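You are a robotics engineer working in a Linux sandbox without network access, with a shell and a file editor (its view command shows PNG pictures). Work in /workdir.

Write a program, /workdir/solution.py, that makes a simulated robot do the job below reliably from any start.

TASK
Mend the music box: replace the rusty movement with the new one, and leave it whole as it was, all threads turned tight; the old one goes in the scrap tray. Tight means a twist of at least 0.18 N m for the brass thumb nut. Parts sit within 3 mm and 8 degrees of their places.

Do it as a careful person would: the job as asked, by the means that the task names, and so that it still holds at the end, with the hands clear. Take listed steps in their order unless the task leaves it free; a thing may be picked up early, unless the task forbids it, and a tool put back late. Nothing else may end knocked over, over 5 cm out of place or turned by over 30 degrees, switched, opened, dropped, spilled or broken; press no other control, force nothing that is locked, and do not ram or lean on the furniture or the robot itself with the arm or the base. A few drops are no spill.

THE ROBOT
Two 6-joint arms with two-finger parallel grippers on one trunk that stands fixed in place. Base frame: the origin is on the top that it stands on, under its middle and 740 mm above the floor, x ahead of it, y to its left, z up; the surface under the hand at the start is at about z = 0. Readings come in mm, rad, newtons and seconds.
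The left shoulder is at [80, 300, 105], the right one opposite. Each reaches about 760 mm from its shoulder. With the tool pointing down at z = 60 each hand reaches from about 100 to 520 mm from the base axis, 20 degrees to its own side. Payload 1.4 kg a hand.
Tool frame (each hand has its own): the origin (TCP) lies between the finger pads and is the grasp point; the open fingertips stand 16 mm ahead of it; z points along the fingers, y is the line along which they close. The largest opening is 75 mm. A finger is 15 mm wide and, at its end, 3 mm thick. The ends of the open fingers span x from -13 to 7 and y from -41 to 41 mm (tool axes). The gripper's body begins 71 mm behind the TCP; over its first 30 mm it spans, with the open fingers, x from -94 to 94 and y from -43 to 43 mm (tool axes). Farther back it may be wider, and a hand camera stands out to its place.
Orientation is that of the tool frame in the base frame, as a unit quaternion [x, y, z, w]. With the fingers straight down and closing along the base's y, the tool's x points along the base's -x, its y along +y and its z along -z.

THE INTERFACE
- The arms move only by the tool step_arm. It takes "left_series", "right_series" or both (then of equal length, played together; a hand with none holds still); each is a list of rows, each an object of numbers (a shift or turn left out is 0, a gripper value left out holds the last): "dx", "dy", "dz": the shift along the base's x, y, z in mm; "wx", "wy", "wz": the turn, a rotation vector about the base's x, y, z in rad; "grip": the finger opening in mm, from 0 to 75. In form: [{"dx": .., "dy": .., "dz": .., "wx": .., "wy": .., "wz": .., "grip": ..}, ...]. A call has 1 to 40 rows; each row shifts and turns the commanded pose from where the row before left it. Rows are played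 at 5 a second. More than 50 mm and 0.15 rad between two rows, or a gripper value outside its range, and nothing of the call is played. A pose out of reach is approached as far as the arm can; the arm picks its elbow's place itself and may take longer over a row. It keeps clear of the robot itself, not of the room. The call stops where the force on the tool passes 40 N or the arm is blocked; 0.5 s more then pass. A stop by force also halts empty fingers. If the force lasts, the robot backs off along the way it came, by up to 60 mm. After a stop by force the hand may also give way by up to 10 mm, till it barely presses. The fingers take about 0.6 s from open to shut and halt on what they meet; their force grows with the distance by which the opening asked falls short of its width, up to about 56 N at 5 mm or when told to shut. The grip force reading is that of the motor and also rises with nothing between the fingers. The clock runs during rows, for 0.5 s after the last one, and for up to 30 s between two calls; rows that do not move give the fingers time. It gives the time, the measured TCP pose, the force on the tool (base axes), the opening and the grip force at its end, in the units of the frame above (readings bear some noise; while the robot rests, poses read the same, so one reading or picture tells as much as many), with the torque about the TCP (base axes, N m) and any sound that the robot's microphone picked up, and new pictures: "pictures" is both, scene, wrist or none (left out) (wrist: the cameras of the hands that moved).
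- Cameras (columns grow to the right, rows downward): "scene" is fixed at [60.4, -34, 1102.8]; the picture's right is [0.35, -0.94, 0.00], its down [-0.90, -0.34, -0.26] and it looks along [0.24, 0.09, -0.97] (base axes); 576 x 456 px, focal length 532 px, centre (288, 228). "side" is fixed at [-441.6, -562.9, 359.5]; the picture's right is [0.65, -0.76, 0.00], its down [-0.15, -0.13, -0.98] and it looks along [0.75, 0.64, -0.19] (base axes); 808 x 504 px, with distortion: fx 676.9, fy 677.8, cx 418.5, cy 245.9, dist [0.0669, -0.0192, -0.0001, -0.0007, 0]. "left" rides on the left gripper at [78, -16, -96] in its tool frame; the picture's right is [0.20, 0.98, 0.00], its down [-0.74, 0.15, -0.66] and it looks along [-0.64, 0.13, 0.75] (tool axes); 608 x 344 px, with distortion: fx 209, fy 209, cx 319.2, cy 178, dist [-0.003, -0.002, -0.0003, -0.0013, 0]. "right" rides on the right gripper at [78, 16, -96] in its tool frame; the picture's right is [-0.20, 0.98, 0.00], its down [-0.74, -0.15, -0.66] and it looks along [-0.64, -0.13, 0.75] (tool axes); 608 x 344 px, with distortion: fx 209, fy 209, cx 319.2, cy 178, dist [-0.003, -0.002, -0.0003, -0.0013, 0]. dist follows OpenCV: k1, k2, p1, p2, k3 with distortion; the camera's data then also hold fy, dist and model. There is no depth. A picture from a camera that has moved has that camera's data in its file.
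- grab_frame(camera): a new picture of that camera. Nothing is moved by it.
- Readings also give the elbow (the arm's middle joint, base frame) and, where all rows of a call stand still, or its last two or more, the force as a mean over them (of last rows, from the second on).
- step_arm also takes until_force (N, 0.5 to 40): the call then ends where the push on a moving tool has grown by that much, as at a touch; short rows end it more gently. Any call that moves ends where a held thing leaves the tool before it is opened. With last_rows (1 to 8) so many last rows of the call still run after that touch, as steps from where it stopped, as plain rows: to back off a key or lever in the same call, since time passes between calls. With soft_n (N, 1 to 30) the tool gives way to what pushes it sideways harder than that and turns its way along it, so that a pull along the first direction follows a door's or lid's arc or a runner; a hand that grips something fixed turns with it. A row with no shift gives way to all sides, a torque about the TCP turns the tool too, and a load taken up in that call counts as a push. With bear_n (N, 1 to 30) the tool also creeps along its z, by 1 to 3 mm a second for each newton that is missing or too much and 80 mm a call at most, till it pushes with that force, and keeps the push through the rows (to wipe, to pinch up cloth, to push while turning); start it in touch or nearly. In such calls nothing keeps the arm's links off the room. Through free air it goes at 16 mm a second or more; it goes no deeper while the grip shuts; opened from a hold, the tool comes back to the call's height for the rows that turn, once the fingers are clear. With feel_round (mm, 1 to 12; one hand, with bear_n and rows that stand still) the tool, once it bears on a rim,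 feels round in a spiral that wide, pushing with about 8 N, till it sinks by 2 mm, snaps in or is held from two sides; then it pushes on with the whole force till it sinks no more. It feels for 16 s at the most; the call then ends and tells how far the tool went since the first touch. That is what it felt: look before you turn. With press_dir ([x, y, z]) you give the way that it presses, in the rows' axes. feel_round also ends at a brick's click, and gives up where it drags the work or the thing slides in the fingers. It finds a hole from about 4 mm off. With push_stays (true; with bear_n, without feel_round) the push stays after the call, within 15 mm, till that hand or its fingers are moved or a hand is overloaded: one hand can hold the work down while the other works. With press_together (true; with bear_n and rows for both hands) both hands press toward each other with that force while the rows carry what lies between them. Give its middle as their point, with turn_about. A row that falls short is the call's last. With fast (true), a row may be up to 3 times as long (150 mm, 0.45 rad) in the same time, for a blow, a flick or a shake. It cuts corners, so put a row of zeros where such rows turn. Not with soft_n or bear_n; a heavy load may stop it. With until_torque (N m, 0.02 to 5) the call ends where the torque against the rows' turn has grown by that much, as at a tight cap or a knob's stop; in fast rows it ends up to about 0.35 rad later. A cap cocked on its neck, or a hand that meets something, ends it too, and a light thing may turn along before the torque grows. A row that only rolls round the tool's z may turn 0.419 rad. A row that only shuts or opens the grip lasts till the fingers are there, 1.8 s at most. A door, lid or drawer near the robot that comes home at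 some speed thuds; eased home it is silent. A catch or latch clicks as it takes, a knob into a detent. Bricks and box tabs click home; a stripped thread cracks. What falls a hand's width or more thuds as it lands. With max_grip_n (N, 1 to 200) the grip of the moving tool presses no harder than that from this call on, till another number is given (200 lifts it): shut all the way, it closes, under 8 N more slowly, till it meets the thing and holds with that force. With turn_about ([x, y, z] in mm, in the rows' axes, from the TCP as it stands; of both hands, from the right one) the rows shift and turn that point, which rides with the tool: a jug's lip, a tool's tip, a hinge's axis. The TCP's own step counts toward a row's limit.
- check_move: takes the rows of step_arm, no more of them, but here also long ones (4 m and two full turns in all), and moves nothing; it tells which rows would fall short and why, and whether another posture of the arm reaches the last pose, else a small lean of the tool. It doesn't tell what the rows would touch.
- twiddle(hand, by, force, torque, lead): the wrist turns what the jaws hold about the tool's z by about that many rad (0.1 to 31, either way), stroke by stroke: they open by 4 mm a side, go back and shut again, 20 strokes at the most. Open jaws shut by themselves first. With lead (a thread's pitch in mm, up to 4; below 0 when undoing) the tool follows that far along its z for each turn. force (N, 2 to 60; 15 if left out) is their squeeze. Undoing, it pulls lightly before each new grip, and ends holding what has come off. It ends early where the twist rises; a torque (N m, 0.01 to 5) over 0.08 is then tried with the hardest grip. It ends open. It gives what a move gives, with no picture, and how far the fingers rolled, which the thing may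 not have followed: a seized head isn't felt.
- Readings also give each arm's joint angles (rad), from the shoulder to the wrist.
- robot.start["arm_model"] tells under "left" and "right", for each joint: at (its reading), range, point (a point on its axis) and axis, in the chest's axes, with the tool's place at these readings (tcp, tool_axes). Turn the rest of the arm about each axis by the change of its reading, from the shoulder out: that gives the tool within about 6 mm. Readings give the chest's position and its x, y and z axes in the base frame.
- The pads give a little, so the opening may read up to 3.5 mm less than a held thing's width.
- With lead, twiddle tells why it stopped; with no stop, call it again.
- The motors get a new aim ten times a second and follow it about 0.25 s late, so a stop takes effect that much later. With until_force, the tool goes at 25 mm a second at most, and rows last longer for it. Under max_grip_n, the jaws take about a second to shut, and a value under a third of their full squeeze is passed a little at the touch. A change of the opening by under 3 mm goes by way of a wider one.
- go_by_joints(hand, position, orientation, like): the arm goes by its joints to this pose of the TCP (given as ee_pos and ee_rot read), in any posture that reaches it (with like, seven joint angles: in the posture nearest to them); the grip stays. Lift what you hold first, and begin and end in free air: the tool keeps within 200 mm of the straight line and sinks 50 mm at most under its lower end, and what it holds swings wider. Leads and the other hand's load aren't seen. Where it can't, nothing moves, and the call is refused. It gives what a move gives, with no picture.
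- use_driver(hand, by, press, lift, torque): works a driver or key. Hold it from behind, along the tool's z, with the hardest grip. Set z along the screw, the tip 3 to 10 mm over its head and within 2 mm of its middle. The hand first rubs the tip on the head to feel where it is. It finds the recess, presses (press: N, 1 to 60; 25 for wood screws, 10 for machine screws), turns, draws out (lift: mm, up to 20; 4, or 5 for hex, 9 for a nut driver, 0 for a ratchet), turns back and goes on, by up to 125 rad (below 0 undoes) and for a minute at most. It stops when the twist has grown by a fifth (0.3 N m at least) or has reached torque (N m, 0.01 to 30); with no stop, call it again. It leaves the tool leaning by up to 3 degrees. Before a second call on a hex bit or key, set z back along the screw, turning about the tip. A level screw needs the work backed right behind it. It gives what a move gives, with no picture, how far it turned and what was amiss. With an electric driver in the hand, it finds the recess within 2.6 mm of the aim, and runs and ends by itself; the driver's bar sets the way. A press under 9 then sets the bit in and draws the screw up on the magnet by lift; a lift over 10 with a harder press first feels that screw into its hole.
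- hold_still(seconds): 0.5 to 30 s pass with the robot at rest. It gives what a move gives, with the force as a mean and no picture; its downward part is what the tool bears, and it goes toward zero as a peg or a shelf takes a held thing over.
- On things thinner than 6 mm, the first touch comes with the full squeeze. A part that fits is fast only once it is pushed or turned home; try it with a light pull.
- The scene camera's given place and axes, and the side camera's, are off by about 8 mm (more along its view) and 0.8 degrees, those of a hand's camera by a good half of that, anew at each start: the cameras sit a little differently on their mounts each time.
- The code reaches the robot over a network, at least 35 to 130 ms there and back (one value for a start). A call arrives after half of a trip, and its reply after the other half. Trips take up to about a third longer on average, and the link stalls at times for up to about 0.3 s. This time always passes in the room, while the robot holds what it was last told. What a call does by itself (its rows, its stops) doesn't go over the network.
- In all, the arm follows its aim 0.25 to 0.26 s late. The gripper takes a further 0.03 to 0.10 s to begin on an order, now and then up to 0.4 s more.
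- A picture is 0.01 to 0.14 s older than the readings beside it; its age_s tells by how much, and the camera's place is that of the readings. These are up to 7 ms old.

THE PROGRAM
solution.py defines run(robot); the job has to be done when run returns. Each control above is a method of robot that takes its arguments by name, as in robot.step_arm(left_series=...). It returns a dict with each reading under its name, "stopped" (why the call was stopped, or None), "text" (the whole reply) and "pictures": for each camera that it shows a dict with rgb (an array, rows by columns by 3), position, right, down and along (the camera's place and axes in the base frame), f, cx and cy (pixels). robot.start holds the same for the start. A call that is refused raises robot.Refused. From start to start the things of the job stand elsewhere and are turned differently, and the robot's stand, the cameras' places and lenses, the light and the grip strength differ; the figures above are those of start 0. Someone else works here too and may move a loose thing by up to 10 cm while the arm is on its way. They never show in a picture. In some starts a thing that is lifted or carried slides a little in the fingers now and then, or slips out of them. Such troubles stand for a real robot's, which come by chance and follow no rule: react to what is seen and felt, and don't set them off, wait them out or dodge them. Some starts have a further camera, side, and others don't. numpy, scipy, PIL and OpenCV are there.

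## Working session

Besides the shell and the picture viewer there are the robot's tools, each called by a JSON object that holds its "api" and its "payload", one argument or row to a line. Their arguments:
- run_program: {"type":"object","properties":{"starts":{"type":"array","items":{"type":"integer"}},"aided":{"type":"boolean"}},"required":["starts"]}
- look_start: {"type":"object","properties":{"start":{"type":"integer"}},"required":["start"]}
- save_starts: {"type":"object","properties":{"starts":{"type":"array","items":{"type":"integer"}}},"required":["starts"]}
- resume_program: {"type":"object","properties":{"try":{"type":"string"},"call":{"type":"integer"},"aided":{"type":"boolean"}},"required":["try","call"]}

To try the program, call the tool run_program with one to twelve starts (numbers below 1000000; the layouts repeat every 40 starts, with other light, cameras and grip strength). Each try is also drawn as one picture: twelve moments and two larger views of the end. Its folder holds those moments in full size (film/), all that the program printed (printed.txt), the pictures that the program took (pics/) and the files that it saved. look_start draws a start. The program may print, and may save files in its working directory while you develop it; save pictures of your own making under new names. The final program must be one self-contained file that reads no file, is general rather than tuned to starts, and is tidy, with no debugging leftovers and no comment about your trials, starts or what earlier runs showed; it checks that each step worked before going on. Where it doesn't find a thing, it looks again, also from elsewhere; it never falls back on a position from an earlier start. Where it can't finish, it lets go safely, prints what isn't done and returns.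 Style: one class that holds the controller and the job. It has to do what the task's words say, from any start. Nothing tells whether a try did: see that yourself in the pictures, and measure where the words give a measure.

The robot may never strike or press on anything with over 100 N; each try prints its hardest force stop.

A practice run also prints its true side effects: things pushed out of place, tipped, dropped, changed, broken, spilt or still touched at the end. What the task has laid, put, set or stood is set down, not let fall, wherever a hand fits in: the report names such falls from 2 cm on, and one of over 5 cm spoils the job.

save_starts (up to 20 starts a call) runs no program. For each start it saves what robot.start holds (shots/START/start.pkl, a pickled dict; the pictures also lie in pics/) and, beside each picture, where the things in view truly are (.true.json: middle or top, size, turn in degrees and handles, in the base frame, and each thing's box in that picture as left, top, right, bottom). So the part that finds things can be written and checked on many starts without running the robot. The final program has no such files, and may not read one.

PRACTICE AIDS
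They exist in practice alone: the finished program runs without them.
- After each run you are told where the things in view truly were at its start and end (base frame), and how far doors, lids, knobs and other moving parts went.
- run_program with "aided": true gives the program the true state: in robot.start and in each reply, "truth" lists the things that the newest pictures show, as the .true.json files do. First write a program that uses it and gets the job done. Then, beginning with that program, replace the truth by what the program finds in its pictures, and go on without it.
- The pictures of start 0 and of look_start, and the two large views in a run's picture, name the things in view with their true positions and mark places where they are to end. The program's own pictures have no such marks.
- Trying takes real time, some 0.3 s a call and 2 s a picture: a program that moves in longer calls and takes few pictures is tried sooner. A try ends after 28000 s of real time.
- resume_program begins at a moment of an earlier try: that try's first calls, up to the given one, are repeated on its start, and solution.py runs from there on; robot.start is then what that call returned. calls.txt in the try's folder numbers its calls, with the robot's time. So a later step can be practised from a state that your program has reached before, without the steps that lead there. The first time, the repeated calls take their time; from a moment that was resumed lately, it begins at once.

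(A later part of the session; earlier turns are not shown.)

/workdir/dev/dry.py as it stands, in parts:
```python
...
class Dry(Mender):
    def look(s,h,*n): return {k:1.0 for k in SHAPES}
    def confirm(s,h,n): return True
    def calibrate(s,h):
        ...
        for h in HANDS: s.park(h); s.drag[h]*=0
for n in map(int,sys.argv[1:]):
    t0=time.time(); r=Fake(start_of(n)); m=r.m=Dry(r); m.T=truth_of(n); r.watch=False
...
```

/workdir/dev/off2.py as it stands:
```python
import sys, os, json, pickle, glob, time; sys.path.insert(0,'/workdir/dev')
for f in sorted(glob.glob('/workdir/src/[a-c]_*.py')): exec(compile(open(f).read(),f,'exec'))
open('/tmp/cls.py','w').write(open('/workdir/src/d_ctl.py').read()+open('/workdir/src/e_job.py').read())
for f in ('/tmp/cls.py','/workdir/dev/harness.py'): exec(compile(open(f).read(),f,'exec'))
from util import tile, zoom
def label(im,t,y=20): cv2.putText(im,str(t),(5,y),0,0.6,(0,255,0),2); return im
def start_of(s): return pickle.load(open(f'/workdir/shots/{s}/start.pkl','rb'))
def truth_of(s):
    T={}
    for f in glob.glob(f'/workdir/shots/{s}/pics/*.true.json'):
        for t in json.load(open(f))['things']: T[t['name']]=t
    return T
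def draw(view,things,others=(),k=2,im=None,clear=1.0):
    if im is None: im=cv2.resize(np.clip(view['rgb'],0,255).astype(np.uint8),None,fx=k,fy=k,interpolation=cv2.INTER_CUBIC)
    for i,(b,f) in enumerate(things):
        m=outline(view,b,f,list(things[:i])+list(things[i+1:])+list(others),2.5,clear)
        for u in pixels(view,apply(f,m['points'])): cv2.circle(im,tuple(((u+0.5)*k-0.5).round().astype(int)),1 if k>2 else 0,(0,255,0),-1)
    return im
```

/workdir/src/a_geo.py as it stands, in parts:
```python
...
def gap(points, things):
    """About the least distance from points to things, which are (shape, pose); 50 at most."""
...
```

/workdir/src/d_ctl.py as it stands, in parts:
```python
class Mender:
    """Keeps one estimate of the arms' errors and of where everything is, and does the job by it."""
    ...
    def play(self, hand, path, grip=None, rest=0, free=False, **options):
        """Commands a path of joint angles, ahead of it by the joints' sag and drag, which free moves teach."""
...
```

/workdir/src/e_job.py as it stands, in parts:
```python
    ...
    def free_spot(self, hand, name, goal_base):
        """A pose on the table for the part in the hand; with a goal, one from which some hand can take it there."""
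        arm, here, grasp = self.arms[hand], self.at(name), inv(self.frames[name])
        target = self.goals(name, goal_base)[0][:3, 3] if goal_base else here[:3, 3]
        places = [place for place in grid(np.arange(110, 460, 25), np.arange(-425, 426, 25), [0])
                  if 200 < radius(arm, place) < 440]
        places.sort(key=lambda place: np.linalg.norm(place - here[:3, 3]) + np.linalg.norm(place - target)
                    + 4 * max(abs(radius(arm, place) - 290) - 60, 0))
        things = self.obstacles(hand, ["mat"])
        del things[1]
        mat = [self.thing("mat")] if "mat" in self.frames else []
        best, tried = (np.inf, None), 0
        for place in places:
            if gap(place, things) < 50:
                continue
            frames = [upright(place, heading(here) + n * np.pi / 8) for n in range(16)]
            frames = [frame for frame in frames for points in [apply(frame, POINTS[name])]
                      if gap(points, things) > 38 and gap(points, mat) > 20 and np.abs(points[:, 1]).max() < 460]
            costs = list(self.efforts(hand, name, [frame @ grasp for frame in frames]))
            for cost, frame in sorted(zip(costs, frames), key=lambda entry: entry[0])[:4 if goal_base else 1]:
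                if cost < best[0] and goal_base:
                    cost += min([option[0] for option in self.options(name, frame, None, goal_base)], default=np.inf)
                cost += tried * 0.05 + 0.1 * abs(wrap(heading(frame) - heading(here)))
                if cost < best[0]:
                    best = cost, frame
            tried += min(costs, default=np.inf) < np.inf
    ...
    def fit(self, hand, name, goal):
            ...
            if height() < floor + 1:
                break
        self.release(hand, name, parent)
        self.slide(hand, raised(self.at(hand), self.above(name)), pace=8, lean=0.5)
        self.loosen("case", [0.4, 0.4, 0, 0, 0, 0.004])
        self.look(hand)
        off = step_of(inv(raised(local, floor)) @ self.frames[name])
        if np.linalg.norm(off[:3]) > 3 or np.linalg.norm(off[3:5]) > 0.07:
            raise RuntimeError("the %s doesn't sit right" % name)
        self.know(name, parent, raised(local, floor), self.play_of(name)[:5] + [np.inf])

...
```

```bash
cd /workdir; python3 - <<'E'
s=open('src/e_job.py').read()
s=s.replace('''raise RuntimeError("the %s doesn't sit right" % name)''','''raise RuntimeError("the %s is %.0f mm and %.0f degrees off" % (name, np.linalg.norm(off[:3]), np.degrees(np.linalg.norm(off[3:5]))))''')
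s=s.replace("np.arange(-425, 426, 25)","np.arange(-425, 551, 25)").replace("and np.abs(points[:, 1]).max() < 460]","and -460 < points[:, 1].min() < 500]").replace("gap(points, things) > 38","gap(points, things) > 32")
open('src/e_job.py','w').write(s)
E
export OMP_NUM_THREADS=1 OPENBLAS_NUM_THREADS=1; timeout 280 python3 dev/dry.py 38 > /tmp/o1 2>&1 & timeout 280 python3 dev/dry.py 30 >/tmp/o2 2>&1; wait; tail -n 4 /tmp/o1 /tmp/o2
```

```text
==> /tmp/o1 <==
38 t521 cpu9 (6, 'find the things') L con(110,49) L dis(235,449) L lef(261,350) L rig(160,499) L cov(235,549) L rus(360,-57) [r173 l0.0] [r173 l0.0] L l3.6 L l3.6 L

==> /tmp/o2 <==
Trying again: the new movement is 3 mm and 0 degrees off
Trying again: the new movement is 3 mm and 0 degrees off
30 FAIL fit the new movement RuntimeError("the new movement couldn't be moved")
30 t489 cpu8 (11, 'take off the dish') R con(160,-24) R dis(160,-99) L lef(285,149) R rig(160,50) R cov(285,-373) R rus(368,-220) [r112 l0.0] [r112 l0.0] R
```

```bash
cd /workdir; export OMP_NUM_THREADS=1 OPENBLAS_NUM_THREADS=1; sed 's/^for n in map/_r=Dry.release\ndef rel(s,h,n,p):\n    print(n,s.at(n)[:3,3],np.degrees(tilt(s.at(n))),s.sag[h]*1e3,s.drag[h]*1e3,s.joints[h]); _r(s,h,n,p)\nDry.release=rel\nfor n in map/' dev/dry.py > /tmp/d.py; python3 /tmp/d.py 30 2>&1 | head -12
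```

```text
cone [160.07 -25.12 -14.15] 0.08810174562869856 [-1.49 -1.95 -1.41  1.44 -1.56  0.61] [2. 2. 2. 2. 2. 2.] [ 1.23  0.34  1.91  0.89  1.57 -0.08]
dish [ 159.97 -100.06  -14.04] 0.0888236843358336 [-1.58 -2.   -1.96  1.97 -1.93  0.82] [2. 2. 2. 2. 2. 2.] [ 1.2   0.08  2.24  0.82  1.57 -0.5 ]
left nut [284.74 149.85 -14.42] 0.0961430217922137 [ 0.4  -0.39 -2.01  2.    0.91  2.  ] [2. 2. 2. 2. 2. 2.] [0.42 0.13 2.17 0.84 1.57 1.36]
right nut [160.22  49.79 -14.59] 0.11221099073716802 [-0.4  -0.39 -2.01  2.   -1.99 -2.  ] [2. 2. 2. 2. 2. 2.] [ 1.4   0.5   1.68  0.97  1.57 -1.12]
cover [ 285.15 -374.44  -14.05] 0.09027490435549995 [ 1.62 -1.74 -2.    2.   -2.   -2.  ] [2. 2. 2. 2. 2. 2.] [-0.33  0.15  2.16  0.83  1.57  0.05]
rusty movement [ 367.9  -221.65  -10.07] 0.05846271961809433 [ 1.59 -1.99 -1.85  1.85 -2.   -1.62] [2. 2. 2. 2. 2. 2.] [ 0.34  0.38  1.75  1.01  1.57 -0.81]
new movement [288.1  -31.01  18.21] 0.2325392054001 [ 1.82 -1.94 -2.    1.99 -2.    1.52] [2. 2. 2. 2. 2. 2.] [ 0.93  0.53  1.41  1.2   1.57 -0.38]
Trying again: the new movement is 4 mm and 0 degrees off
new movement [288.1  -31.29  17.95] 0.22911085644174586 [ 1.94 -1.94 -1.94  1.94 -2.    1.99] [2. 2. 2. 2. 2. 2.] [ 1.01  0.35  1.67  1.12  1.56 -1.61]
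Trying again: the new movement is 3 mm and 0 degrees off
new movement [288.09 -31.3   17.94] 0.22910260847078145 [ 2.   -1.94 -1.94  1.94 -2.    2.  ] [2. 2. 2. 2. 2. 2.] [ 1.01  0.35  1.67  1.12  1.56 -1.61]
Trying again: the new movement is 3 mm and 0 degrees off
```

```bash
cd /workdir; export OMP_NUM_THREADS=1 OPENBLAS_NUM_THREADS=1; python3 - <<'E'
s=open('dev/dry.py').read()
s=s.replace("    def confirm(","    def play(s,h,path,grip=None,rest=0,free=False,**k): return Mender.play(s,h,path,grip,rest,False,**k)\n    def confirm(")
open('dev/dry.py','w').write(s)
E
timeout 550 python3 dev/dry.py $(seq 2 20) > /tmp/o1 2>&1 & timeout 550 python3 dev/dry.py $(seq 21 39) >/tmp/o2 2>&1; wait; cat /tmp/o1 /tmp/o2 | uniq -c | cut -c7-220
```

```text
1 2 t516 cpu8 (7, 'find the things') L con(109,0) L dis(284,225) L lef(309,299) R rig(109,74) L cov(284,374) R rus(267,-186) R L l3.6 L l3.6 L
1 3 t502 cpu17 (10, 'clear the hands') L con(209,75) L dis(209,150) L lef(334,250) L rig(159,25) L cov(409,300) L rus(109,100) L rus(413,-132) L l3.6 L l3.6 L
1 4 FAIL tighten the right nut RuntimeError('no hand can turn the right nut')
1 4 t422 cpu6 (-2, 'find the things') L con(209,-24) L dis(334,225) L lef(259,200) R rig(184,-100) L cov(284,324) R rus(491,-212) L
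1 5 t502 cpu8 (2, 'find the things') L con(109,-24) L dis(284,225) L lef(309,299) R rig(109,49) R cov(309,-324) R rus(312,-183) L R r3.6 L l3.6 L
1 6 t518 cpu15 (11, 'take off the dish') L con(209,125) L dis(334,324) L lef(409,299) L rig(209,0) L cov(134,25) L rus(284,399) L rus(428,-136) L l3.6 L l3.6 L
1 7 FAIL tighten the right nut RuntimeError('no hand can turn the right nut')
1 7 t413 cpu7 (11, 'take off the dish') L con(209,25) L dis(209,125) L lef(334,200) R rig(134,0) L cov(334,275) R rus(424,-172) R L
1 8 FAIL scrap the rusty movement RuntimeError("the rusty movement couldn't be moved")
1 8 t370 cpu283 (11, 'take off the dish') L con(209,75) L dis(209,0) L lef(334,250) L rig(134,25) L cov(334,324) L rus(134,-49) L rus(134,-49) L rus(134,-49) L rus(134,-49) L rus(134,-49) L rus(134,-49)
1 9 t509 cpu10 (8, 'find the things') R con(209,-25) R dis(209,-125) L lef(334,150) R rig(159,24) R cov(359,-374) R rus(432,-240) [r151 l0.0] [r151 l0.0] R r3.6 L l3.6 L
0 Trying again: no hand can get at the right nut
2 Trying again: there is no way to a pose
1 10 FAIL fit the right nut RuntimeError("the right nut couldn't be moved")
1 10 t437 cpu9 (11, 'take off the dish') L con(109,-24) L dis(284,225) L lef(309,299) R rig(109,74) L cov(284,374) R rus(389,-193) L
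1 21 t510 cpu8 (7, 'find the things') L con(309,299) L dis(284,374) L lef(359,349) L rig(159,125) L cov(284,474) L rus(377,-83) L l3.6 L l3.6 L
1 22 t521 cpu36 (10, 'clear the hands') L con(209,100) L dis(209,25) L lef(334,250) L rig(409,250) L cov(334,324) L rus(184,-74) L rus(159,-99) L rus(420,-158) L l3.6 L l3.6 L
1 23 t489 cpu9 (11, 'take off the dish') R con(209,-25) R dis(184,-100) L lef(334,150) R rig(159,24) R cov(159,99) R rus(410,-277) [r156 l0.0] [r156 l0.0] R r3.6 L l3.6 L
1 24 t497 cpu9 (9, 'fit the right nut') R con(134,-100) R dis(284,-374) L lef(284,150) R rig(159,74) R cov(434,-399) R rus(371,-248) R r3.6 L l3.6 R
1 25 t523 cpu13 (11, 'take off the dish') L con(109,25) L dis(284,349) L lef(259,424) L rig(359,399) L cov(234,499) L rus(384,524) L rus(372,-126) [r175 l0.0] [r175 l0.0] L l3.6 L l3.6 L
1 26 t503 cpu9 (8, 'find the things') L con(309,299) L dis(284,374) L lef(384,324) L rig(159,75) L cov(334,449) L rus(255,-59) L l3.6 L l3.6 L
1 27 FAIL scrap the rusty movement RuntimeError("the rusty movement couldn't be moved")
1 27 t382 cpu242 (11, 'take off the dish') L con(334,299) L dis(184,50) L lef(409,299) L rig(209,-24) L cov(359,374) L rus(134,-49) L rus(134,-24) L rus(134,-24) L rus(134,-24) L rus(134,-24) L rus(134,-24)
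1 Trying again: no hand can get at the new movement
1 28 FAIL fit the new movement RuntimeError("the new movement couldn't be moved")
1 28 t441 cpu110 (11, 'take off the dish') L con(209,75) L dis(209,0) L lef(334,250) L rig(134,25) L cov(409,300) L rus(134,-49) L rus(424,-144) R new(184,-100) R new(134,99) R new(184,-100) R new(134,99) R new(184
1 29 t497 cpu10 (11, 'take off the dish') R con(209,-25) R dis(209,-125) L lef(334,150) R rig(159,24) R cov(334,-374) R rus(430,-229) [r184 l0.0] [r184 l0.0] R r3.6 L l3.6 L
1 30 t504 cpu9 (8, 'fit the right nut') R con(159,-25) R dis(159,-100) L lef(284,150) R rig(159,49) R cov(284,-374) R rus(367,-222) [r112 l0.0] [r112 l0.0] R r3.6 L l3.6 L
1 31 t518 cpu10 (11, 'take off the dish') L con(284,250) L dis(284,324) L lef(109,100) L rig(109,0) L cov(234,449) R rus(333,-140) L l3.6 L l3.6 L
1 32 t520 cpu9 (11, 'take off the dish') L con(309,75) L dis(284,225) L lef(309,299) L rig(284,374) L cov(359,399) R rus(283,-237) R L l3.6 L l3.6 L
1 33 t488 cpu9 (11, 'take off the dish') L con(309,125) L dis(309,200) L lef(284,299) L rig(284,374) L cov(234,449) L rus(364,-68) L l3.6 L l3.6 L
```

```bash
cd /workdir; ls; wc -l src/*.py dev/*.py; cat src/a_geo.py
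```

```text
alltruth.txt
dev
pics
runs
shots
solution.py
src
start0
v
   183 src/a_geo.py
   202 src/b_see.py
   186 src/c_model.py
   367 src/d_ctl.py
   436 src/e_job.py
    79 dev/base.py
   273 dev/ctl.py
    54 dev/dry.py
    50 dev/ex1.py
    73 dev/ex2.py
    16 dev/ex3.py
    10 dev/ex4.py
    20 dev/ex5.py
    23 dev/ex6.py
     7 dev/ex7.py
    12 dev/ex8.py
    11 dev/ex9.py
    32 dev/exlib.py
    70 dev/geo.py
    62 dev/harness.py
   138 dev/model.py
    24 dev/off.py
    18 dev/off2.py
    23 dev/util.py
   247 dev/vis.py
    36 dev/wrap.py
  2652 total
import cv2
import numpy as np
from scipy.spatial.transform import Rotation

# ---------------------------------------------------------------- poses

UP = np.array([0.0, 0.0, 1.0])


def turn(vector):
    return cv2.Rodrigues(np.asarray(vector, float))[0]


def turn_of(matrix):
    return Rotation.from_matrix(matrix[:3, :3]).as_rotvec()


def pose(place=(0, 0, 0), axes=None):
    out = np.eye(4)
    out[:3, 3] = place
    if axes is not None:
        out[:3, :3] = axes
    return out


def upright(place, yaw=0.0):
    return pose(place, turn(UP * yaw))


def pointing(place, yaw, lean=0.0):
    """A tool pose with the fingers down and the camera looking along the yaw; lean tips the fingers that way."""
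    return pose(place, turn(UP * yaw) @ turn([0, np.pi - lean, 0]))


def raised(frame, by):
    return pose(UP * by) @ frame


def nudge(steps):
    """The poses for steps, each a shift and a rotation vector."""
    steps = np.array(steps, float)
    out = np.tile(np.eye(4), steps.shape[:-1] + (1, 1))
    out[..., :3, 3], out[..., :3, :3] = steps[..., :3], Rotation.from_rotvec(steps[..., 3:]).as_matrix()
    return out


def step_of(move):
    return np.r_[move[:3, 3], turn_of(move)]


def inv(frame):
    return pose(-frame[:3, :3].T @ frame[:3, 3], frame[:3, :3].T)


def carried(frame):
    """Maps a small step of a parent to the step of what rides on it at this pose."""
    back = inv(frame)
    return np.block([[back[:3, :3], np.cross(back[:3, 3], back[:3, :3].T).T], [np.zeros((3, 3)), back[:3, :3]]])


def apply(frame, points):
    return np.asarray(points, float) @ np.swapaxes(frame[..., :3, :3], -1, -2) + (
        frame[:, None, :3, 3] if frame.ndim == 3 else frame[:3, 3])


def unit(vectors):
    return vectors / (np.linalg.norm(vectors, axis=-1, keepdims=True) + 1e-9)


def wrap(angle):
    return (angle + np.pi) % (2 * np.pi) - np.pi


def heading(frame):
    return np.arctan2(frame[1, 0], frame[0, 0])


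def tilt(frame):
    return np.arccos(np.clip(frame[2, 2], -1, 1))


def toward(yaw):
    return np.array([np.cos(yaw), np.sin(yaw), 0.0])


def grid(*axes):
    return np.stack(np.meshgrid(*axes, indexing="ij"), -1).reshape(-1, len(axes)).astype(float)


# ---------------------------------------------------------------- shapes

PAINTS = dict(table=(118, 120, 126), board=(185, 160, 118), fence=(45, 88, 64), case=(72, 34, 30),
              cover=(230, 212, 168), brass=(195, 155, 52), pink=(195, 130, 148), finger=(34, 34, 34),
              tray=(190, 55, 50), mat=(120, 160, 195), dark=(55, 55, 60), screw=(215, 215, 215),
              rust=(105, 58, 38), rail=(165, 152, 110), paper=(205, 195, 175), metal=(150, 150, 150), mask=(0, 0, 0))
PLAIN = ("fence", "case", "finger", "dark", "pink", "rail", "tray", "paper", "mat")
SHINY = ("brass", "metal", "screw", "cover")
PAINT = {name: index for index, name in enumerate(PAINTS)}


def tint(rgb):
    """Log brightness and two log colour ratios, so that a colour cast drops out of differences."""
    mix = np.array([[0.2, 1, 0.5], [0.2, -1, 0.5], [0.2, 0, -1]], np.float32)
    return np.log(np.asarray(rgb, np.float32) + 20) @ mix


TINTS = tint([list(PAINTS.values()), [(250, 250, 245) if name in SHINY else rgb for name, rgb in PAINTS.items()]])


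def block(x0, x1, y0, y1, z0, z1, paint):
    ring = [(x0, y0), (x1, y0), (x1, y1), (x0, y1)]
    return np.array([(x, y, z0) for x, y in ring], float), np.array([(x, y, z1) for x, y in ring], float), paint


def turned(r0, r1, z0, z1, paint, x=0.0, y=0.0, sides=24):
    angles = np.arange(sides) * 2 * np.pi / sides
    ring = np.c_[np.cos(angles), np.sin(angles), np.zeros(sides)] * (1 + 3.3 / sides ** 2)
    return ring * r0 + (x, y, z0), ring * r1 + (x, y, z1), paint


def moved(frame, solid):
    return apply(frame, solid[0]), apply(frame, solid[1]), solid[2]


def shape(solids):
    """Faces and edges of a union of convex solids, each given as two rings of corners and a paint."""
    normals, offsets, first, paints, patches, ends, sides, sharp = [], [], [], [], [], [], [], []
    for lower, upper, paint in solids:
        n, base = len(lower), len(paints)
        after = np.roll(np.arange(n), -1)
        normal = unit(np.vstack([np.cross(upper[after] - lower, upper - lower[after]),
                                 np.cross(lower[1] - lower[0], lower[2] - lower[1]),
                                 np.cross(upper[1] - upper[0], upper[2] - upper[1])]))
        centres = np.vstack([(lower + upper + lower[after] + upper[after]) / 4, lower[0], upper[0]])
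        normal *= np.sign(((centres - (lower + upper).mean(0) / 2) * normal).sum(1))[:, None]
        first.append(base)
        normals.append(normal)
        offsets.append((normal * centres).sum(1))
        paints += [PAINT[paint]] * (n + 2)
        walls = base + np.arange(n)
        own = list(walls if n == 4 else [base] * n) + [base + n, base + n + 1]
        patches += [1000 + PAINT[paint]] * (n + 2) if paint in PLAIN else own
        ends += [np.stack([lower, lower[after]], 1), np.stack([upper, upper[after]], 1),
                 np.stack([lower[after], upper[after]], 1)]
        sides += [np.c_[walls, [base + n] * n], np.c_[walls, [base + n + 1] * n], np.c_[walls, walls[after]]]
        sharp += [True] * (2 * n) + [n == 4] * n
    corners = [np.vstack(solid[:2]) for solid in solids]
    return dict(normals=np.vstack(normals), offsets=np.concatenate(offsets), first=np.array(first),
                paints=np.array(paints), patches=np.array(patches), ends=np.vstack(ends), sides=np.vstack(sides),
                sharp=np.array(sharp), corners=corners, low=np.vstack(corners).min(0), high=np.vstack(corners).max(0))


def cast(things, rays):
    """Depth, paint and patch of what rays from the camera meet first; things are (shape, pose in the camera)."""
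    depth = np.full(len(rays), np.inf)
    paint = np.full(len(rays), PAINT["table"])
    patch = np.full(len(rays), -1)
    for number, (body, frame) in enumerate(things):
        eye, local = inv(frame)[:3, 3], rays @ frame[:3, :3] + 1e-12
        bounds = (np.array([body["low"], body["high"]])[:, None] - eye) / local
        tried = np.flatnonzero(bounds.min(0).max(1) < bounds.max(0).min(1))
        slope = (local[tried] @ body["normals"].T).astype(np.float32) + 1e-12
        reach = (body["offsets"] - body["normals"] @ eye).astype(np.float32) / slope
        enter = np.where(slope < 0, reach, -np.inf)
        near = np.maximum.reduceat(enter, body["first"], axis=1)
        far = np.minimum.reduceat(np.where(slope > 0, reach, np.inf), body["first"], axis=1)
        near = np.where((near < far) & (near > 0), near, np.inf).min(1)
        first = near < depth[tried]
        hit, face = tried[first], (enter[first] == near[first, None]).argmax(1)
        depth[hit], paint[hit], patch[hit] = near[first], body["paints"][face], body["patches"][face] + 10000 * number
    return depth, paint, patch


def gap(points, things):
    """About the least distance from points to things, which are (shape, pose); 50 at most."""
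    least, points = 50.0, points.reshape(-1, 3)
    for body, frame in things:
        local = apply(inv(frame), points)
        local = local[((local > body["low"] - max(least, 0)) & (local < body["high"] + max(least, 0))).all(1)]
        if len(local):
            outside = local @ body["normals"].T - body["offsets"]
            least = min(least, np.maximum.reduceat(outside, body["first"], axis=1).min())
    return least
```

```bash
cd /workdir; cat src/b_see.py
```

```text
# ---------------------------------------------------------------- finding shapes in pictures

def view_of(picture):
    """A picture made ready for measuring: free of distortion, with its camera's pose as read."""
    lens = np.array([[picture["f"], 0, picture["cx"]], [0, picture.get("fy", picture["f"]), picture["cy"]], [0, 0, 1]])
    rgb = np.asarray(picture["rgb"], np.float32)
    if "dist" in picture:
        maps = cv2.initUndistortRectifyMap(lens, np.asarray(picture["dist"]), None, lens, rgb.shape[1::-1], cv2.CV_32F)
        rgb = np.clip(cv2.remap(rgb, *maps, cv2.INTER_CUBIC, borderMode=cv2.BORDER_REPLICATE), 0, 255)
    rgb = cv2.GaussianBlur(rgb, (0, 0), 0.6)
    axes = Rotation.from_matrix(np.array([picture["right"], picture["down"], picture["along"]]).T).as_matrix()
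    return dict(rgb=rgb, tint=tint(rgb), focal=np.diag(lens)[:2], centre=lens[:2, 2], blurred={},
                frame=pose(picture["position"], axes))


def pixels(view, points):
    return points[..., :2] / np.maximum(points[..., 2:], 1.0) * view["focal"] + view["centre"]


def rays(view, uv):
    flat = (np.asarray(uv, float) - view["centre"]) / view["focal"]
    return np.concatenate([flat, np.ones_like(flat[..., :1])], -1)


def inside(view, uv, rim=4):
    return ((uv > rim) & (uv < np.array(view["rgb"].shape[1::-1]) - 1 - rim)).all(-1)


def sample(image, uv):
    return cv2.remap(image, uv.astype(np.float32), None, cv2.INTER_LINEAR, borderMode=cv2.BORDER_REPLICATE)


def uncovered(view, things):
    """A mask of the pixels that none of these things takes up."""
    mask = np.ones(view["rgb"].shape[:2], np.float32)
    for body, frame in things:
        for corners in body["corners"]:
            seen = apply(frame, corners)
            if seen[:, 2].min() > 1:
                cv2.fillConvexPoly(mask, cv2.convexHull(np.clip(pixels(view, seen), -9e3, 9e3).astype(np.int32)), 0)
    return cv2.erode(mask, np.ones((5, 5)), borderValue=0)


def contrast(one, other):
    """The change of colour from one paint to another, in plain light and in glare; bare metal may show any."""
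    change = TINTS[:, other] - TINTS[:, one]
    change[0, np.equal(one, PAINT["metal"]) | np.equal(other, PAINT["metal"])] = 0
    return change


def outline(view, body, frame, others=(), spacing=3.0, clear=2.0, rim=4):
    """Points on the edges of a shape that should show cleanly, with the change of colour expected across each."""
    eye = inv(frame)[:3, 3]
    facing = (body["normals"] @ eye > body["offsets"])[body["sides"]]
    edges = np.flatnonzero((facing[:, 0] != facing[:, 1]) | (facing.all(1) & body["sharp"]))
    span = pixels(view, apply(frame, body["ends"][edges]))
    lengths = np.minimum(np.linalg.norm(span[:, 1] - span[:, 0], axis=1) / spacing, 120)
    reached = np.r_[0, np.cumsum(lengths)]
    at = np.arange(0.5, reached[-1])
    index = np.searchsorted(reached, at) - 1
    ends = body["ends"][edges[index]]
    along = ends[:, 1] - ends[:, 0]
    points = ends[:, 0] + along * ((at - reached[index]) / lengths[index])[:, None]
    seen = apply(frame, points)
    uv = pixels(view, seen)
    normal = unit(pixels(view, apply(frame, points + unit(along) * 0.1)) - uv)[:, ::-1] * (1, -1)
    things = [(body, frame)] + list(others)
    keep = np.flatnonzero(inside(view, uv, rim) & (seen[:, 2] > 20))
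    keep = keep[cast(things, rays(view, uv[keep]))[0] > seen[keep, 2] - 0.5]
    beside = uv[keep, None] + normal[keep, None] * np.array([-clear, -0.2, 0.2, clear])[:, None]
    _, paint, patch = (a.reshape(-1, 4) for a in cast(things, rays(view, beside.reshape(-1, 2))))
    clean = (patch[:, 0] == patch[:, 1]) & (patch[:, 2] == patch[:, 3]) & (patch[:, 1] != patch[:, 2])
    clean &= (paint != PAINT["mask"]).all(1)
    keep = keep[clean]
    return dict(points=points[keep], normal=normal[keep], change=contrast(paint[clean, 1], paint[clean, 2]))


def filled(view, body, frame, spacing, others=()):
    """An outline for searching, with points over the shape's faces and how their colour differs from the table's."""
    marks = outline(view, body, frame, others, spacing, 1.0, -200)
    span = np.clip(pixels(view, apply(frame, np.vstack(body["corners"]))), -200, 900)
    lines = rays(view, grid(*[np.linspace(low, high, 12)[1:-1] for low, high in zip(span.min(0), span.max(0))]))
    depth, paint, _ = cast([(body, frame)], lines)
    hit = np.isfinite(depth)
    return dict(marks, area=apply(inv(frame), lines[hit] * depth[hit, None]), colour=contrast([PAINT["table"]], paint[hit]))


def likeness(steps, change):
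    """From 0 to 1: how well colour steps (.., points, 3) agree with the expected ones; none expected suits any."""
    size = np.linalg.norm(change, axis=-1)
    total = np.einsum("...i,...i", steps, steps)
    best = 0.5 * np.tanh(np.sqrt(total) / 0.2) * (size[0] <= 0.05)
    for way, length in zip(unit(change), size):
        along = np.einsum("...i,...i", steps, way)
        signed = (along - 0.4 * np.sqrt(np.maximum(total - along ** 2, 0))) / (0.1 + 0.3 * length)
        best = np.maximum(best, np.tanh(signed) * (length > 0.05))
    return best


def scores(view, marks, frames, blur, mask=None):
    """The mean likeness of an outline at each of many poses."""
    if blur not in view["blurred"]:
        view["blurred"][blur] = cv2.GaussianBlur(view["tint"], (0, 0), blur)
    image, uv = view["blurred"][blur], pixels(view, apply(frames, marks["points"]))
    reach = marks["normal"] * (blur + 0.5)
    edges = likeness(sample(image, uv + reach) - sample(image, uv - reach), marks["change"])
    if mask is None:
        return (edges * inside(view, uv, 2)).mean(1)
    within = pixels(view, apply(frames, marks["area"]))
    faces = likeness(sample(image, within) - view["ground"], marks["colour"])
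    return np.sqrt((edges * sample(mask, uv)).mean(1) * (faces * sample(mask, within)).mean(1))


def align(view, marks, frame, cov, mask=None, tries=1500):
    """The pose within this covariance at which an outline suits the picture best, and its score."""
    chance, root, best = np.random.default_rng(0), np.linalg.cholesky(cov + 1e-10 * np.eye(6)), frame[None]
    spread = pixels(view, apply(frame @ nudge(root.T), marks["points"])) - pixels(view, apply(frame, marks["points"]))
    for scale in (1.4, 0.45, 0.15):
        blur = int(np.clip(np.sqrt((spread ** 2).sum((0, 2)).mean()) * scale / 4, 1, 3))
        frames = np.resize(best, (tries, 4, 4)) @ nudge(chance.standard_normal((tries, 6)) @ root.T * scale)
        score = scores(view, marks, frames, blur, mask)
        best = frames[np.argsort(-score)[:20]]
    return best[0], score.max()


def hunt(view, camera, body, stands, centre, reach, mask, others=(), keep=8):
    """The likeliest poses of a thing on the table near a centre, best first, each with its score."""
    size = np.linalg.norm((body["high"] - body["low"])[:2])
    back, found = inv(camera), []
    around = pixels(view, apply(back, centre + grid(*2 * [np.arange(-300, 301, 20)], [0])))[None]
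    view["ground"] = np.median(sample(view["tint"], around)[sample(mask, around) > 0.5], axis=0)
    pixel = max(np.linalg.norm(apply(back, centre)), 150) / view["focal"][0]
    blur = int(np.clip(size / pixel / 20, 1, 4))
    step, spacing = (0.5 + blur) * pixel, max(size / pixel / 14, 2)
    counts = np.ceil(np.array(reach) / (30 * pixel))
    shifts = nudge(grid(*[np.arange(-half, half, step) for half in reach / counts], *4 * [[0]]))
    for x, y in grid(*[np.arange(1 - n, n, 2) / n for n in counts]) * reach:
        place = pose(centre + np.array([x, y, 0]))
        if inside(view, pixels(view, (back @ place)[:3, 3]), -30):
            for stand in stands:
                marks = filled(view, body, back @ place @ stand, spacing)
                if min(len(marks["points"]), len(marks["area"])) > 7:
                    frames = back @ place @ shifts @ stand
                    score = scores(view, marks, frames, blur, mask)
                    found.append((score.max(), frames[score.argmax()]))
    better = []
    for _, frame in sorted(found, key=lambda entry: -entry[0])[:3 * keep]:
        marks, flat = filled(view, body, frame, spacing / 2, others), carried(pose(axes=(camera @ frame)[:3, :3]))
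        if min(len(marks["points"]), len(marks["area"])) > 7:
            swing = 0.12 * (len(stands) > 1)
            frame, score = align(view, marks, frame, flat @ np.diag([step, step, 0, 0, 0, swing]) ** 2 @ flat.T, mask, 200)
            better.append((score, camera @ frame))
    return sorted(better, key=lambda entry: -entry[0])[:keep]


def find_edges(view, marks, frame, reach):
    """For each point of an outline: where its edge lies in the picture, and how sure that is."""
    uv = pixels(view, apply(frame, marks["points"]))
    normal = marks["normal"]
    offsets = np.arange(-reach - 1.5, reach + 1.6, 0.5)
    line = uv[None] + offsets[:, None, None] * normal
    aside = normal[:, ::-1] * (1, -1)
    rgb = (sample(view["rgb"], line - aside) + sample(view["rgb"], line) + sample(view["rgb"], line + aside)) / 3
    tints = tint(rgb)
    like = likeness(tints[6:] - tints[:-6], marks["change"])
    slope = np.linalg.norm(rgb[2:] - rgb[:-2], axis=-1)
    before, middle, after = slope[1:-3], slope[2:-2], slope[3:-1]
    peak = (middle >= before) & (middle > after)
    merit = peak * like * np.sqrt(middle) * np.exp(-0.7 * (offsets[3:-3, None] / reach) ** 2)
    best = merit.argmax(0), np.arange(len(uv))
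    fine = 0.25 * (before[best] - after[best]) / np.minimum(before[best] - 2 * middle[best] + after[best], -1e-6)
    weight = peak[best] * like[best] * np.tanh(middle[best] / 12)
    return uv + (offsets[3:-3][best[0]] + np.clip(fine, -0.5, 0.5))[:, None] * normal, weight


def evidence(view, marks, frame, edges, reach):
    """What found edges tell of a small step of the shape: its information, its pull, and the fit's merit."""
    seen = apply(frame, marks["points"])
    miss = ((edges[0] - pixels(view, seen)) * marks["normal"]).sum(1)
    pull = marks["normal"] * view["focal"] / seen[:, 2:]
    pull = np.c_[pull, -(pull * seen[:, :2]).sum(1) / seen[:, 2]] @ frame[:3, :3]
    rows = np.c_[pull, np.cross(marks["points"], pull)]
    weight = edges[1] / (1 + (miss / (0.25 * reach + 0.3)) ** 2) ** 2
    information = rows.T @ (rows * weight[:, None])
    doubt = np.linalg.inv(np.eye(6) + information @ np.diag([0.15] * 3 + [0.002] * 3) ** 2)
    return doubt @ information, doubt @ rows.T @ (weight * miss), float(weight.mean())


def refine(view, body, others, guess, cov, frame, reaches=(3, 2)):
    """Fits a shape's edges from a rough pose, given a guess and its covariance: the pose and its evidence, or None."""
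    for reach in reaches:
        marks = outline(view, body, frame, others)
        if len(marks["points"]) < 8:
            return None
        edges = find_edges(view, marks, frame, reach)
        for _ in range(3):
            information, pull, merit = evidence(view, marks, frame, edges, reach)
            measured, off = frame, step_of(inv(guess) @ frame)
            frame = guess @ nudge(cov @ np.linalg.solve(np.eye(6) + information @ cov, pull + information @ off))
    return measured, information, pull, merit
```

```bash
cd /workdir; cat src/c_model.py
```

```text
# ---------------------------------------------------------------- the arms

JOINTS = [0, 1, 3, 4, 5, 6]
HANDS = dict(left=1, right=-1)
TIP = 15.5
FINGER = [(TIP, 6.0, -5.8, 0.0, 2.75), (-11.6, 6.1, -30.2, 0.8, 7.5), (-48.0, 6.3, -62.0, 3.0, 22.4)]


def arm_of(start, hand):
    model, chest = start["arm_model"][hand], np.array(start["chest position"])
    return dict(home=np.array(model["at"])[JOINTS], range=np.array(model["range"])[JOINTS], side=HANDS[hand],
                points=np.array(model["point"])[JOINTS] + chest, axes=unit(np.array(model["axis"])[JOINTS]),
                foot=(model["point"][0] + chest) * (1, 1, 0),
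                tool=pose(model["tcp"] + chest, Rotation.from_matrix(np.array(model["tool_axes"]).T).as_matrix()))


def forward(arm, joints):
    """The tool's pose at these joint angles, its change with each of them, and where the joints are."""
    frame, axes, points = np.eye(4), np.zeros((6, 3)), np.zeros((6, 3))
    for n, (axis, point) in enumerate(zip(arm["axes"], arm["points"])):
        axes[n], points[n] = frame[:3, :3] @ axis, apply(frame, point)
        swing = turn(axis * (joints[n] - arm["home"][n]))
        frame = frame @ pose(point - swing @ point, swing)
    frame = frame @ arm["tool"]
    return frame, np.vstack([np.cross(axes, frame[:3, 3] - points).T, axes.T]), points


def bearing(arm, place):
    return np.arctan2(place[1] - arm["foot"][1], place[0] - arm["foot"][0])


def radius(arm, place):
    return np.hypot(place[0] - arm["foot"][0], place[1] - arm["foot"][1])


def joints_for(arm, goal, joints=None):
    """Joint angles, elbow up, that put the tool at a pose; None where the arm is too short."""
    if joints is None:
        out = bearing(arm, goal[:3, 3] - 44 * goal[:3, 0])
        joints = np.array([-arm["side"] * out, 0.2, 1.8, 1.14, 1.57, arm["side"] * wrap(heading(goal) + np.pi - out)])
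    scale = np.array([1, 1, 1, 200, 200, 200])
    for _ in range(15):
        frame, change, _ = forward(arm, joints)
        miss = np.r_[goal[:3, 3] - frame[:3, 3], turn_of(goal @ inv(frame))] * scale
        if np.abs(miss).max() < 0.01:
            return joints
        change = change * scale[:, None]
        step = np.linalg.solve(change.T @ change + np.eye(6), change.T @ miss)
        joints = joints + step * min(1, 0.5 / np.abs(step).max())
    return None


def slack(arm, joints):
    return -1.0 if joints is None else min((joints - arm["range"][:, 0]).min(), (arm["range"][:, 1] - joints).min())


def rows_between(a, b, size=1):
    step = np.r_[b[:3, 3] - a[:3, 3], turn_of(b @ inv(a))]
    n = int(max(np.linalg.norm(step[:3]) / 45, np.linalg.norm(step[3:]) / 0.14) / size) + 1
    return [dict(zip(("dx", "dy", "dz", "wx", "wy", "wz"), (step / n).tolist())) for _ in range(n)]


def finger_solids(opening, paint):
    solids = []
    for side in (-1, 1):
        rings = [np.array([(back, side * (opening / 2 + inner), z), (front, side * (opening / 2 + inner), z),
                           (front, side * (opening / 2 + outer), z), (back, side * (opening / 2 + outer), z)])
                 for z, front, back, inner, outer in FINGER]
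        solids += [(a, b, paint) for a, b in zip(rings, rings[1:])]
    return solids + [block(-110, 10, -opening / 2 - 30, opening / 2 + 30, -75, -46, "mask")]


def hand_points(opening):
    """Points over the underside of the hand, its camera and the wrist, in the tool's frame."""
    depths, _, backs, _, outers = np.array(FINGER)[::-1].T
    points = []
    for z in np.linspace(TIP, -28, 7):
        back = np.interp(z, depths, backs) if z > -27 else -110
        for x in np.linspace(6, back, int((6 - back) / 9) + 2):
            points += [(x, side * (opening / 2 + y), z) for side in (-1, 1) for y in (0, np.interp(z, depths, outers))]
    points += [(-44 + 85 * np.cos(a), 85 * np.sin(a), z) for a in np.arange(0, 6.2, 0.4) for z in (-105, -200, -270)]
    wide = max(opening / 2 + 25, 45)
    return np.vstack([points, grid(np.linspace(-100, 10, 9), np.linspace(-wide, wide, 9), [-52]),
                      grid(np.linspace(20, 98, 6), np.linspace(-34, 34, 5), [-80])])


def rod(a, b, width):
    along = unit(b - a)
    axes = Rotation.align_vectors([along], [UP])[0].as_matrix()
    return moved(pose(a, axes), turned(width, width, -width / 2, np.linalg.norm(b - a) + width / 2, "mask", sides=8))


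# ---------------------------------------------------------------- the things

def movement_solids(steel, brass, screw):
    drum = moved(pose((0, 13.3, 9.6), turn([0, np.pi / 2, 0])), turned(6.1, 6.1, 2.4, 24.5, brass, sides=16))
    return ([block(-26, 26, -22, 22, 0, 2.7, steel), turned(12, 12, 2.7, 16.8, brass, -12.5),
             turned(5.9, 5.9, 16.8, 41.4, brass, -12.5, sides=16), turned(3, 3, 41.4, 73, steel, -12.5, sides=12), drum,
             block(2.2, 24.8, -20.2, -7.6, 2.7, 8.7, steel), block(3.3, 23.6, -7.6, 6.7, 2.7, 8.9, steel),
             block(-20.8, -3.4, 14, 21, 2.7, 12.4, "dark")]
            + [turned(2.3, 2.3, 8.7, 12, screw, x, -14.2, 12) for x in (7.5, 19.6)])


def case_solids():
    solids = [block(-38.8, 38.8, -84.8, 84.8, 0, 7, "case"), block(-32, 32, -79.5, 79.5, 7, 8, "case")]
    for s in (-1, 1):
        solids += [block(27 * s, 32 * s, -79.5, 79.5, 8, 40, "case"), block(-27, 27, 58 * s, 79.5 * s, 8, 40, "case"),
                   turned(2.4, 2.4, 40, 58, "screw", 0, 67 * s, 10),
                   (block(23 * s, 27.2 * s, -43, 18, 8, 0, "")[0], block(26.5 * s, 27.2 * s, -43, 18, 0, 15.5, "")[1], "rail"),
                   (block(-27, 27, 27.3 * s - 12.5, 30.6 * s - 12.5, 8, 0, "")[0],
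                    block(-27, 27, 30 * s - 12.5, 30.6 * s - 12.5, 0, 15.5, "")[1], "rail")]
    return solids


NUT = shape([turned(7, 7, 0, 4.7, "brass", sides=12), turned(12.8, 12.8, 4.7, 13.7, "brass")])
SHAPES = {
    "board": shape([block(-60, 60, -115, 115, 0, 14, "board")]
                   + [turned(3.6, 3.6, 14, 15.5, "screw", x, y, 12) for x in (-48, 48) for y in (-103, 103)]
                   + [block(40 * s, 51.8 * s, -70, 70, 14, 22.5, "fence") for s in (-1, 1)]
                   + [block(-29.7, 29.7, 86 * s, 100 * s, 14, 22.5, "fence") for s in (-1, 1)]),
    "case": shape(case_solids()),
    "rusty movement": shape(movement_solids("rust", "rust", "rust")),
    "new movement": shape(movement_solids("metal", "brass", "screw")),
    "cover": shape([block(-29.2, 29.2, -79.3, 79.3, 0, 8, "cover")]),
    "left nut": NUT,
    "right nut": NUT,
    "dish": shape([turned(26.8, 26.8, 1.7, 11.8, "metal", sides=32)]),
    "cone": shape([turned(12.1, 12.1, 0, 9.5, "pink"), turned(12.1, 3.1, 9.5, 54.3, "pink")]),
    "tray": shape([block(-65, 65, -55, 55, 0, 4, "tray")] + [block(62 * s, 65 * s, -55, 55, 4, 22, "tray") for s in (-1, 1)]
                  + [block(-62, 62, 52 * s, 55 * s, 4, 22, "tray") for s in (-1, 1)]),
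    "mat": shape([block(-50, 50, -45, 45, 0, 5, "mat")]),
    "leaflet": shape([(block(-96.5, 96.5, -210, 210, 0, 0, "")[0], block(54, 56.5, -210, 210, 0, 265, "")[1], "paper")]),
}
CLOSED_BOX = shape([block(-60, 60, -115, 115, 0, 14, "board"), block(-38.8, 38.8, -84.8, 84.8, 14, 21, "case"),
                    block(-32, 32, -79.5, 79.5, 21, 54, "case"), block(-29.2, 29.2, -79.3, 79.3, 54, 62, "cover")]
                   + [block(40 * s, 51.8 * s, -70, 70, 14, 22.5, "fence") for s in (-1, 1)]
                   + [block(-29.7, 29.7, 86 * s, 100 * s, 14, 22.5, "fence") for s in (-1, 1)])
FIXTURES = shape([turned(52, 52, 0, 30, "mask"), turned(30, 30, 30, 130, "mask")])

# How a part is held: the grasp point on it, the opening to come with, the squeeze, and the width that then reads.
GRIPS = {"cone": ((0, 0, 19), 46, 20, 23.1), "dish": ((0, 0, 19), 72, 20, 52.6), "nut": ((0, 0, 19.5), 40, 30, 24.7),
         "cover": ((0, 0, 18.5), 75, 25, 57.5), "movement": ((-12.5, 0, 42), 34, 35, 11.1)}
ROUND = ("cone", "dish", "nut")

# Where a part belongs: what it sits on, its pose there, its play, and the heights at which it has to find its way in.
CASE = pose((0, 0, 14))
POCKET = upright((0, -12.5, 8), -np.pi / 2)
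SEATS = {"rusty movement": ("case", POCKET, 0.7, (32, 7.5)),
         "new movement": ("case", POCKET, 0.7, (32, 7.5)),
         "cover": ("case", pose((0, 0, 40)), 0.5, (42, 19)),
         "left nut": ("case", pose((0, 67, 48)), 0.2, (11,)),
         "right nut": ("case", pose((0, -67, 48)), 0.2, (11,)),
         "dish": ("spindle", pose((-12.5, 0, 41.5)), 0.5, (32.5,)),
         "cone": ("spindle", pose((-12.5, 0, 53.5)), 0.3, (20.5,))}
PITCH, TURNS, THREAD, TIGHT = 0.8, 6.0, 5.0, 0.3
PROBES = [(0, 0, 0)] * 2 + [tuple(toward(angle) * 2.2) for angle in np.arange(6) * np.pi / 3]
RELAY = 6.0

# What the fixed cameras look for: its shape, the middle and half widths of the area, and the yaws to try.
SURVEY = {"board": (CLOSED_BOX, (270, 0, 0), (220, 380), np.arange(-1.56, 1.57, 0.13)),
          "tray": (SHAPES["tray"], (280, 0, 0), (280, 420), np.arange(-1.6, 1.5, 0.2)),
          "mat": (SHAPES["mat"], (250, 0, 0), (280, 420), np.arange(-1.6, 1.5, 0.2)),
          "leaflet": (SHAPES["leaflet"], (550, 0, 0), (220, 380), np.arange(-0.6, 0.61, 0.06)),
          "new movement": (SHAPES["new movement"], (240, 0, 0), (265, 420), np.arange(16) * np.pi / 8)}

# The estimate has six numbers for each of these: joint errors, joint play, and the poses of cameras and things.
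NAMES = [hand + part for hand in HANDS for part in ("", " play", " camera")] + ["scene camera", "side camera", *SHAPES]
SLOT = {name: slice(6 * n, 6 * n + 6) for n, name in enumerate(NAMES)}
SIZE = 6 * len(NAMES)
PLAY = 0.003
SEEN = 0.3


def kind(name):
    return name.split()[-1]


def points_on(body):
    ends = body["ends"]
    points = np.vstack([ends[:, 0] + (ends[:, 1] - ends[:, 0]) * share for share in np.arange(0, 1, 0.1)])
    return points[np.unique(np.round(points / 7), axis=0, return_index=True)[1]]


POINTS = {name: points_on(body) for name, body in SHAPES.items()}
```

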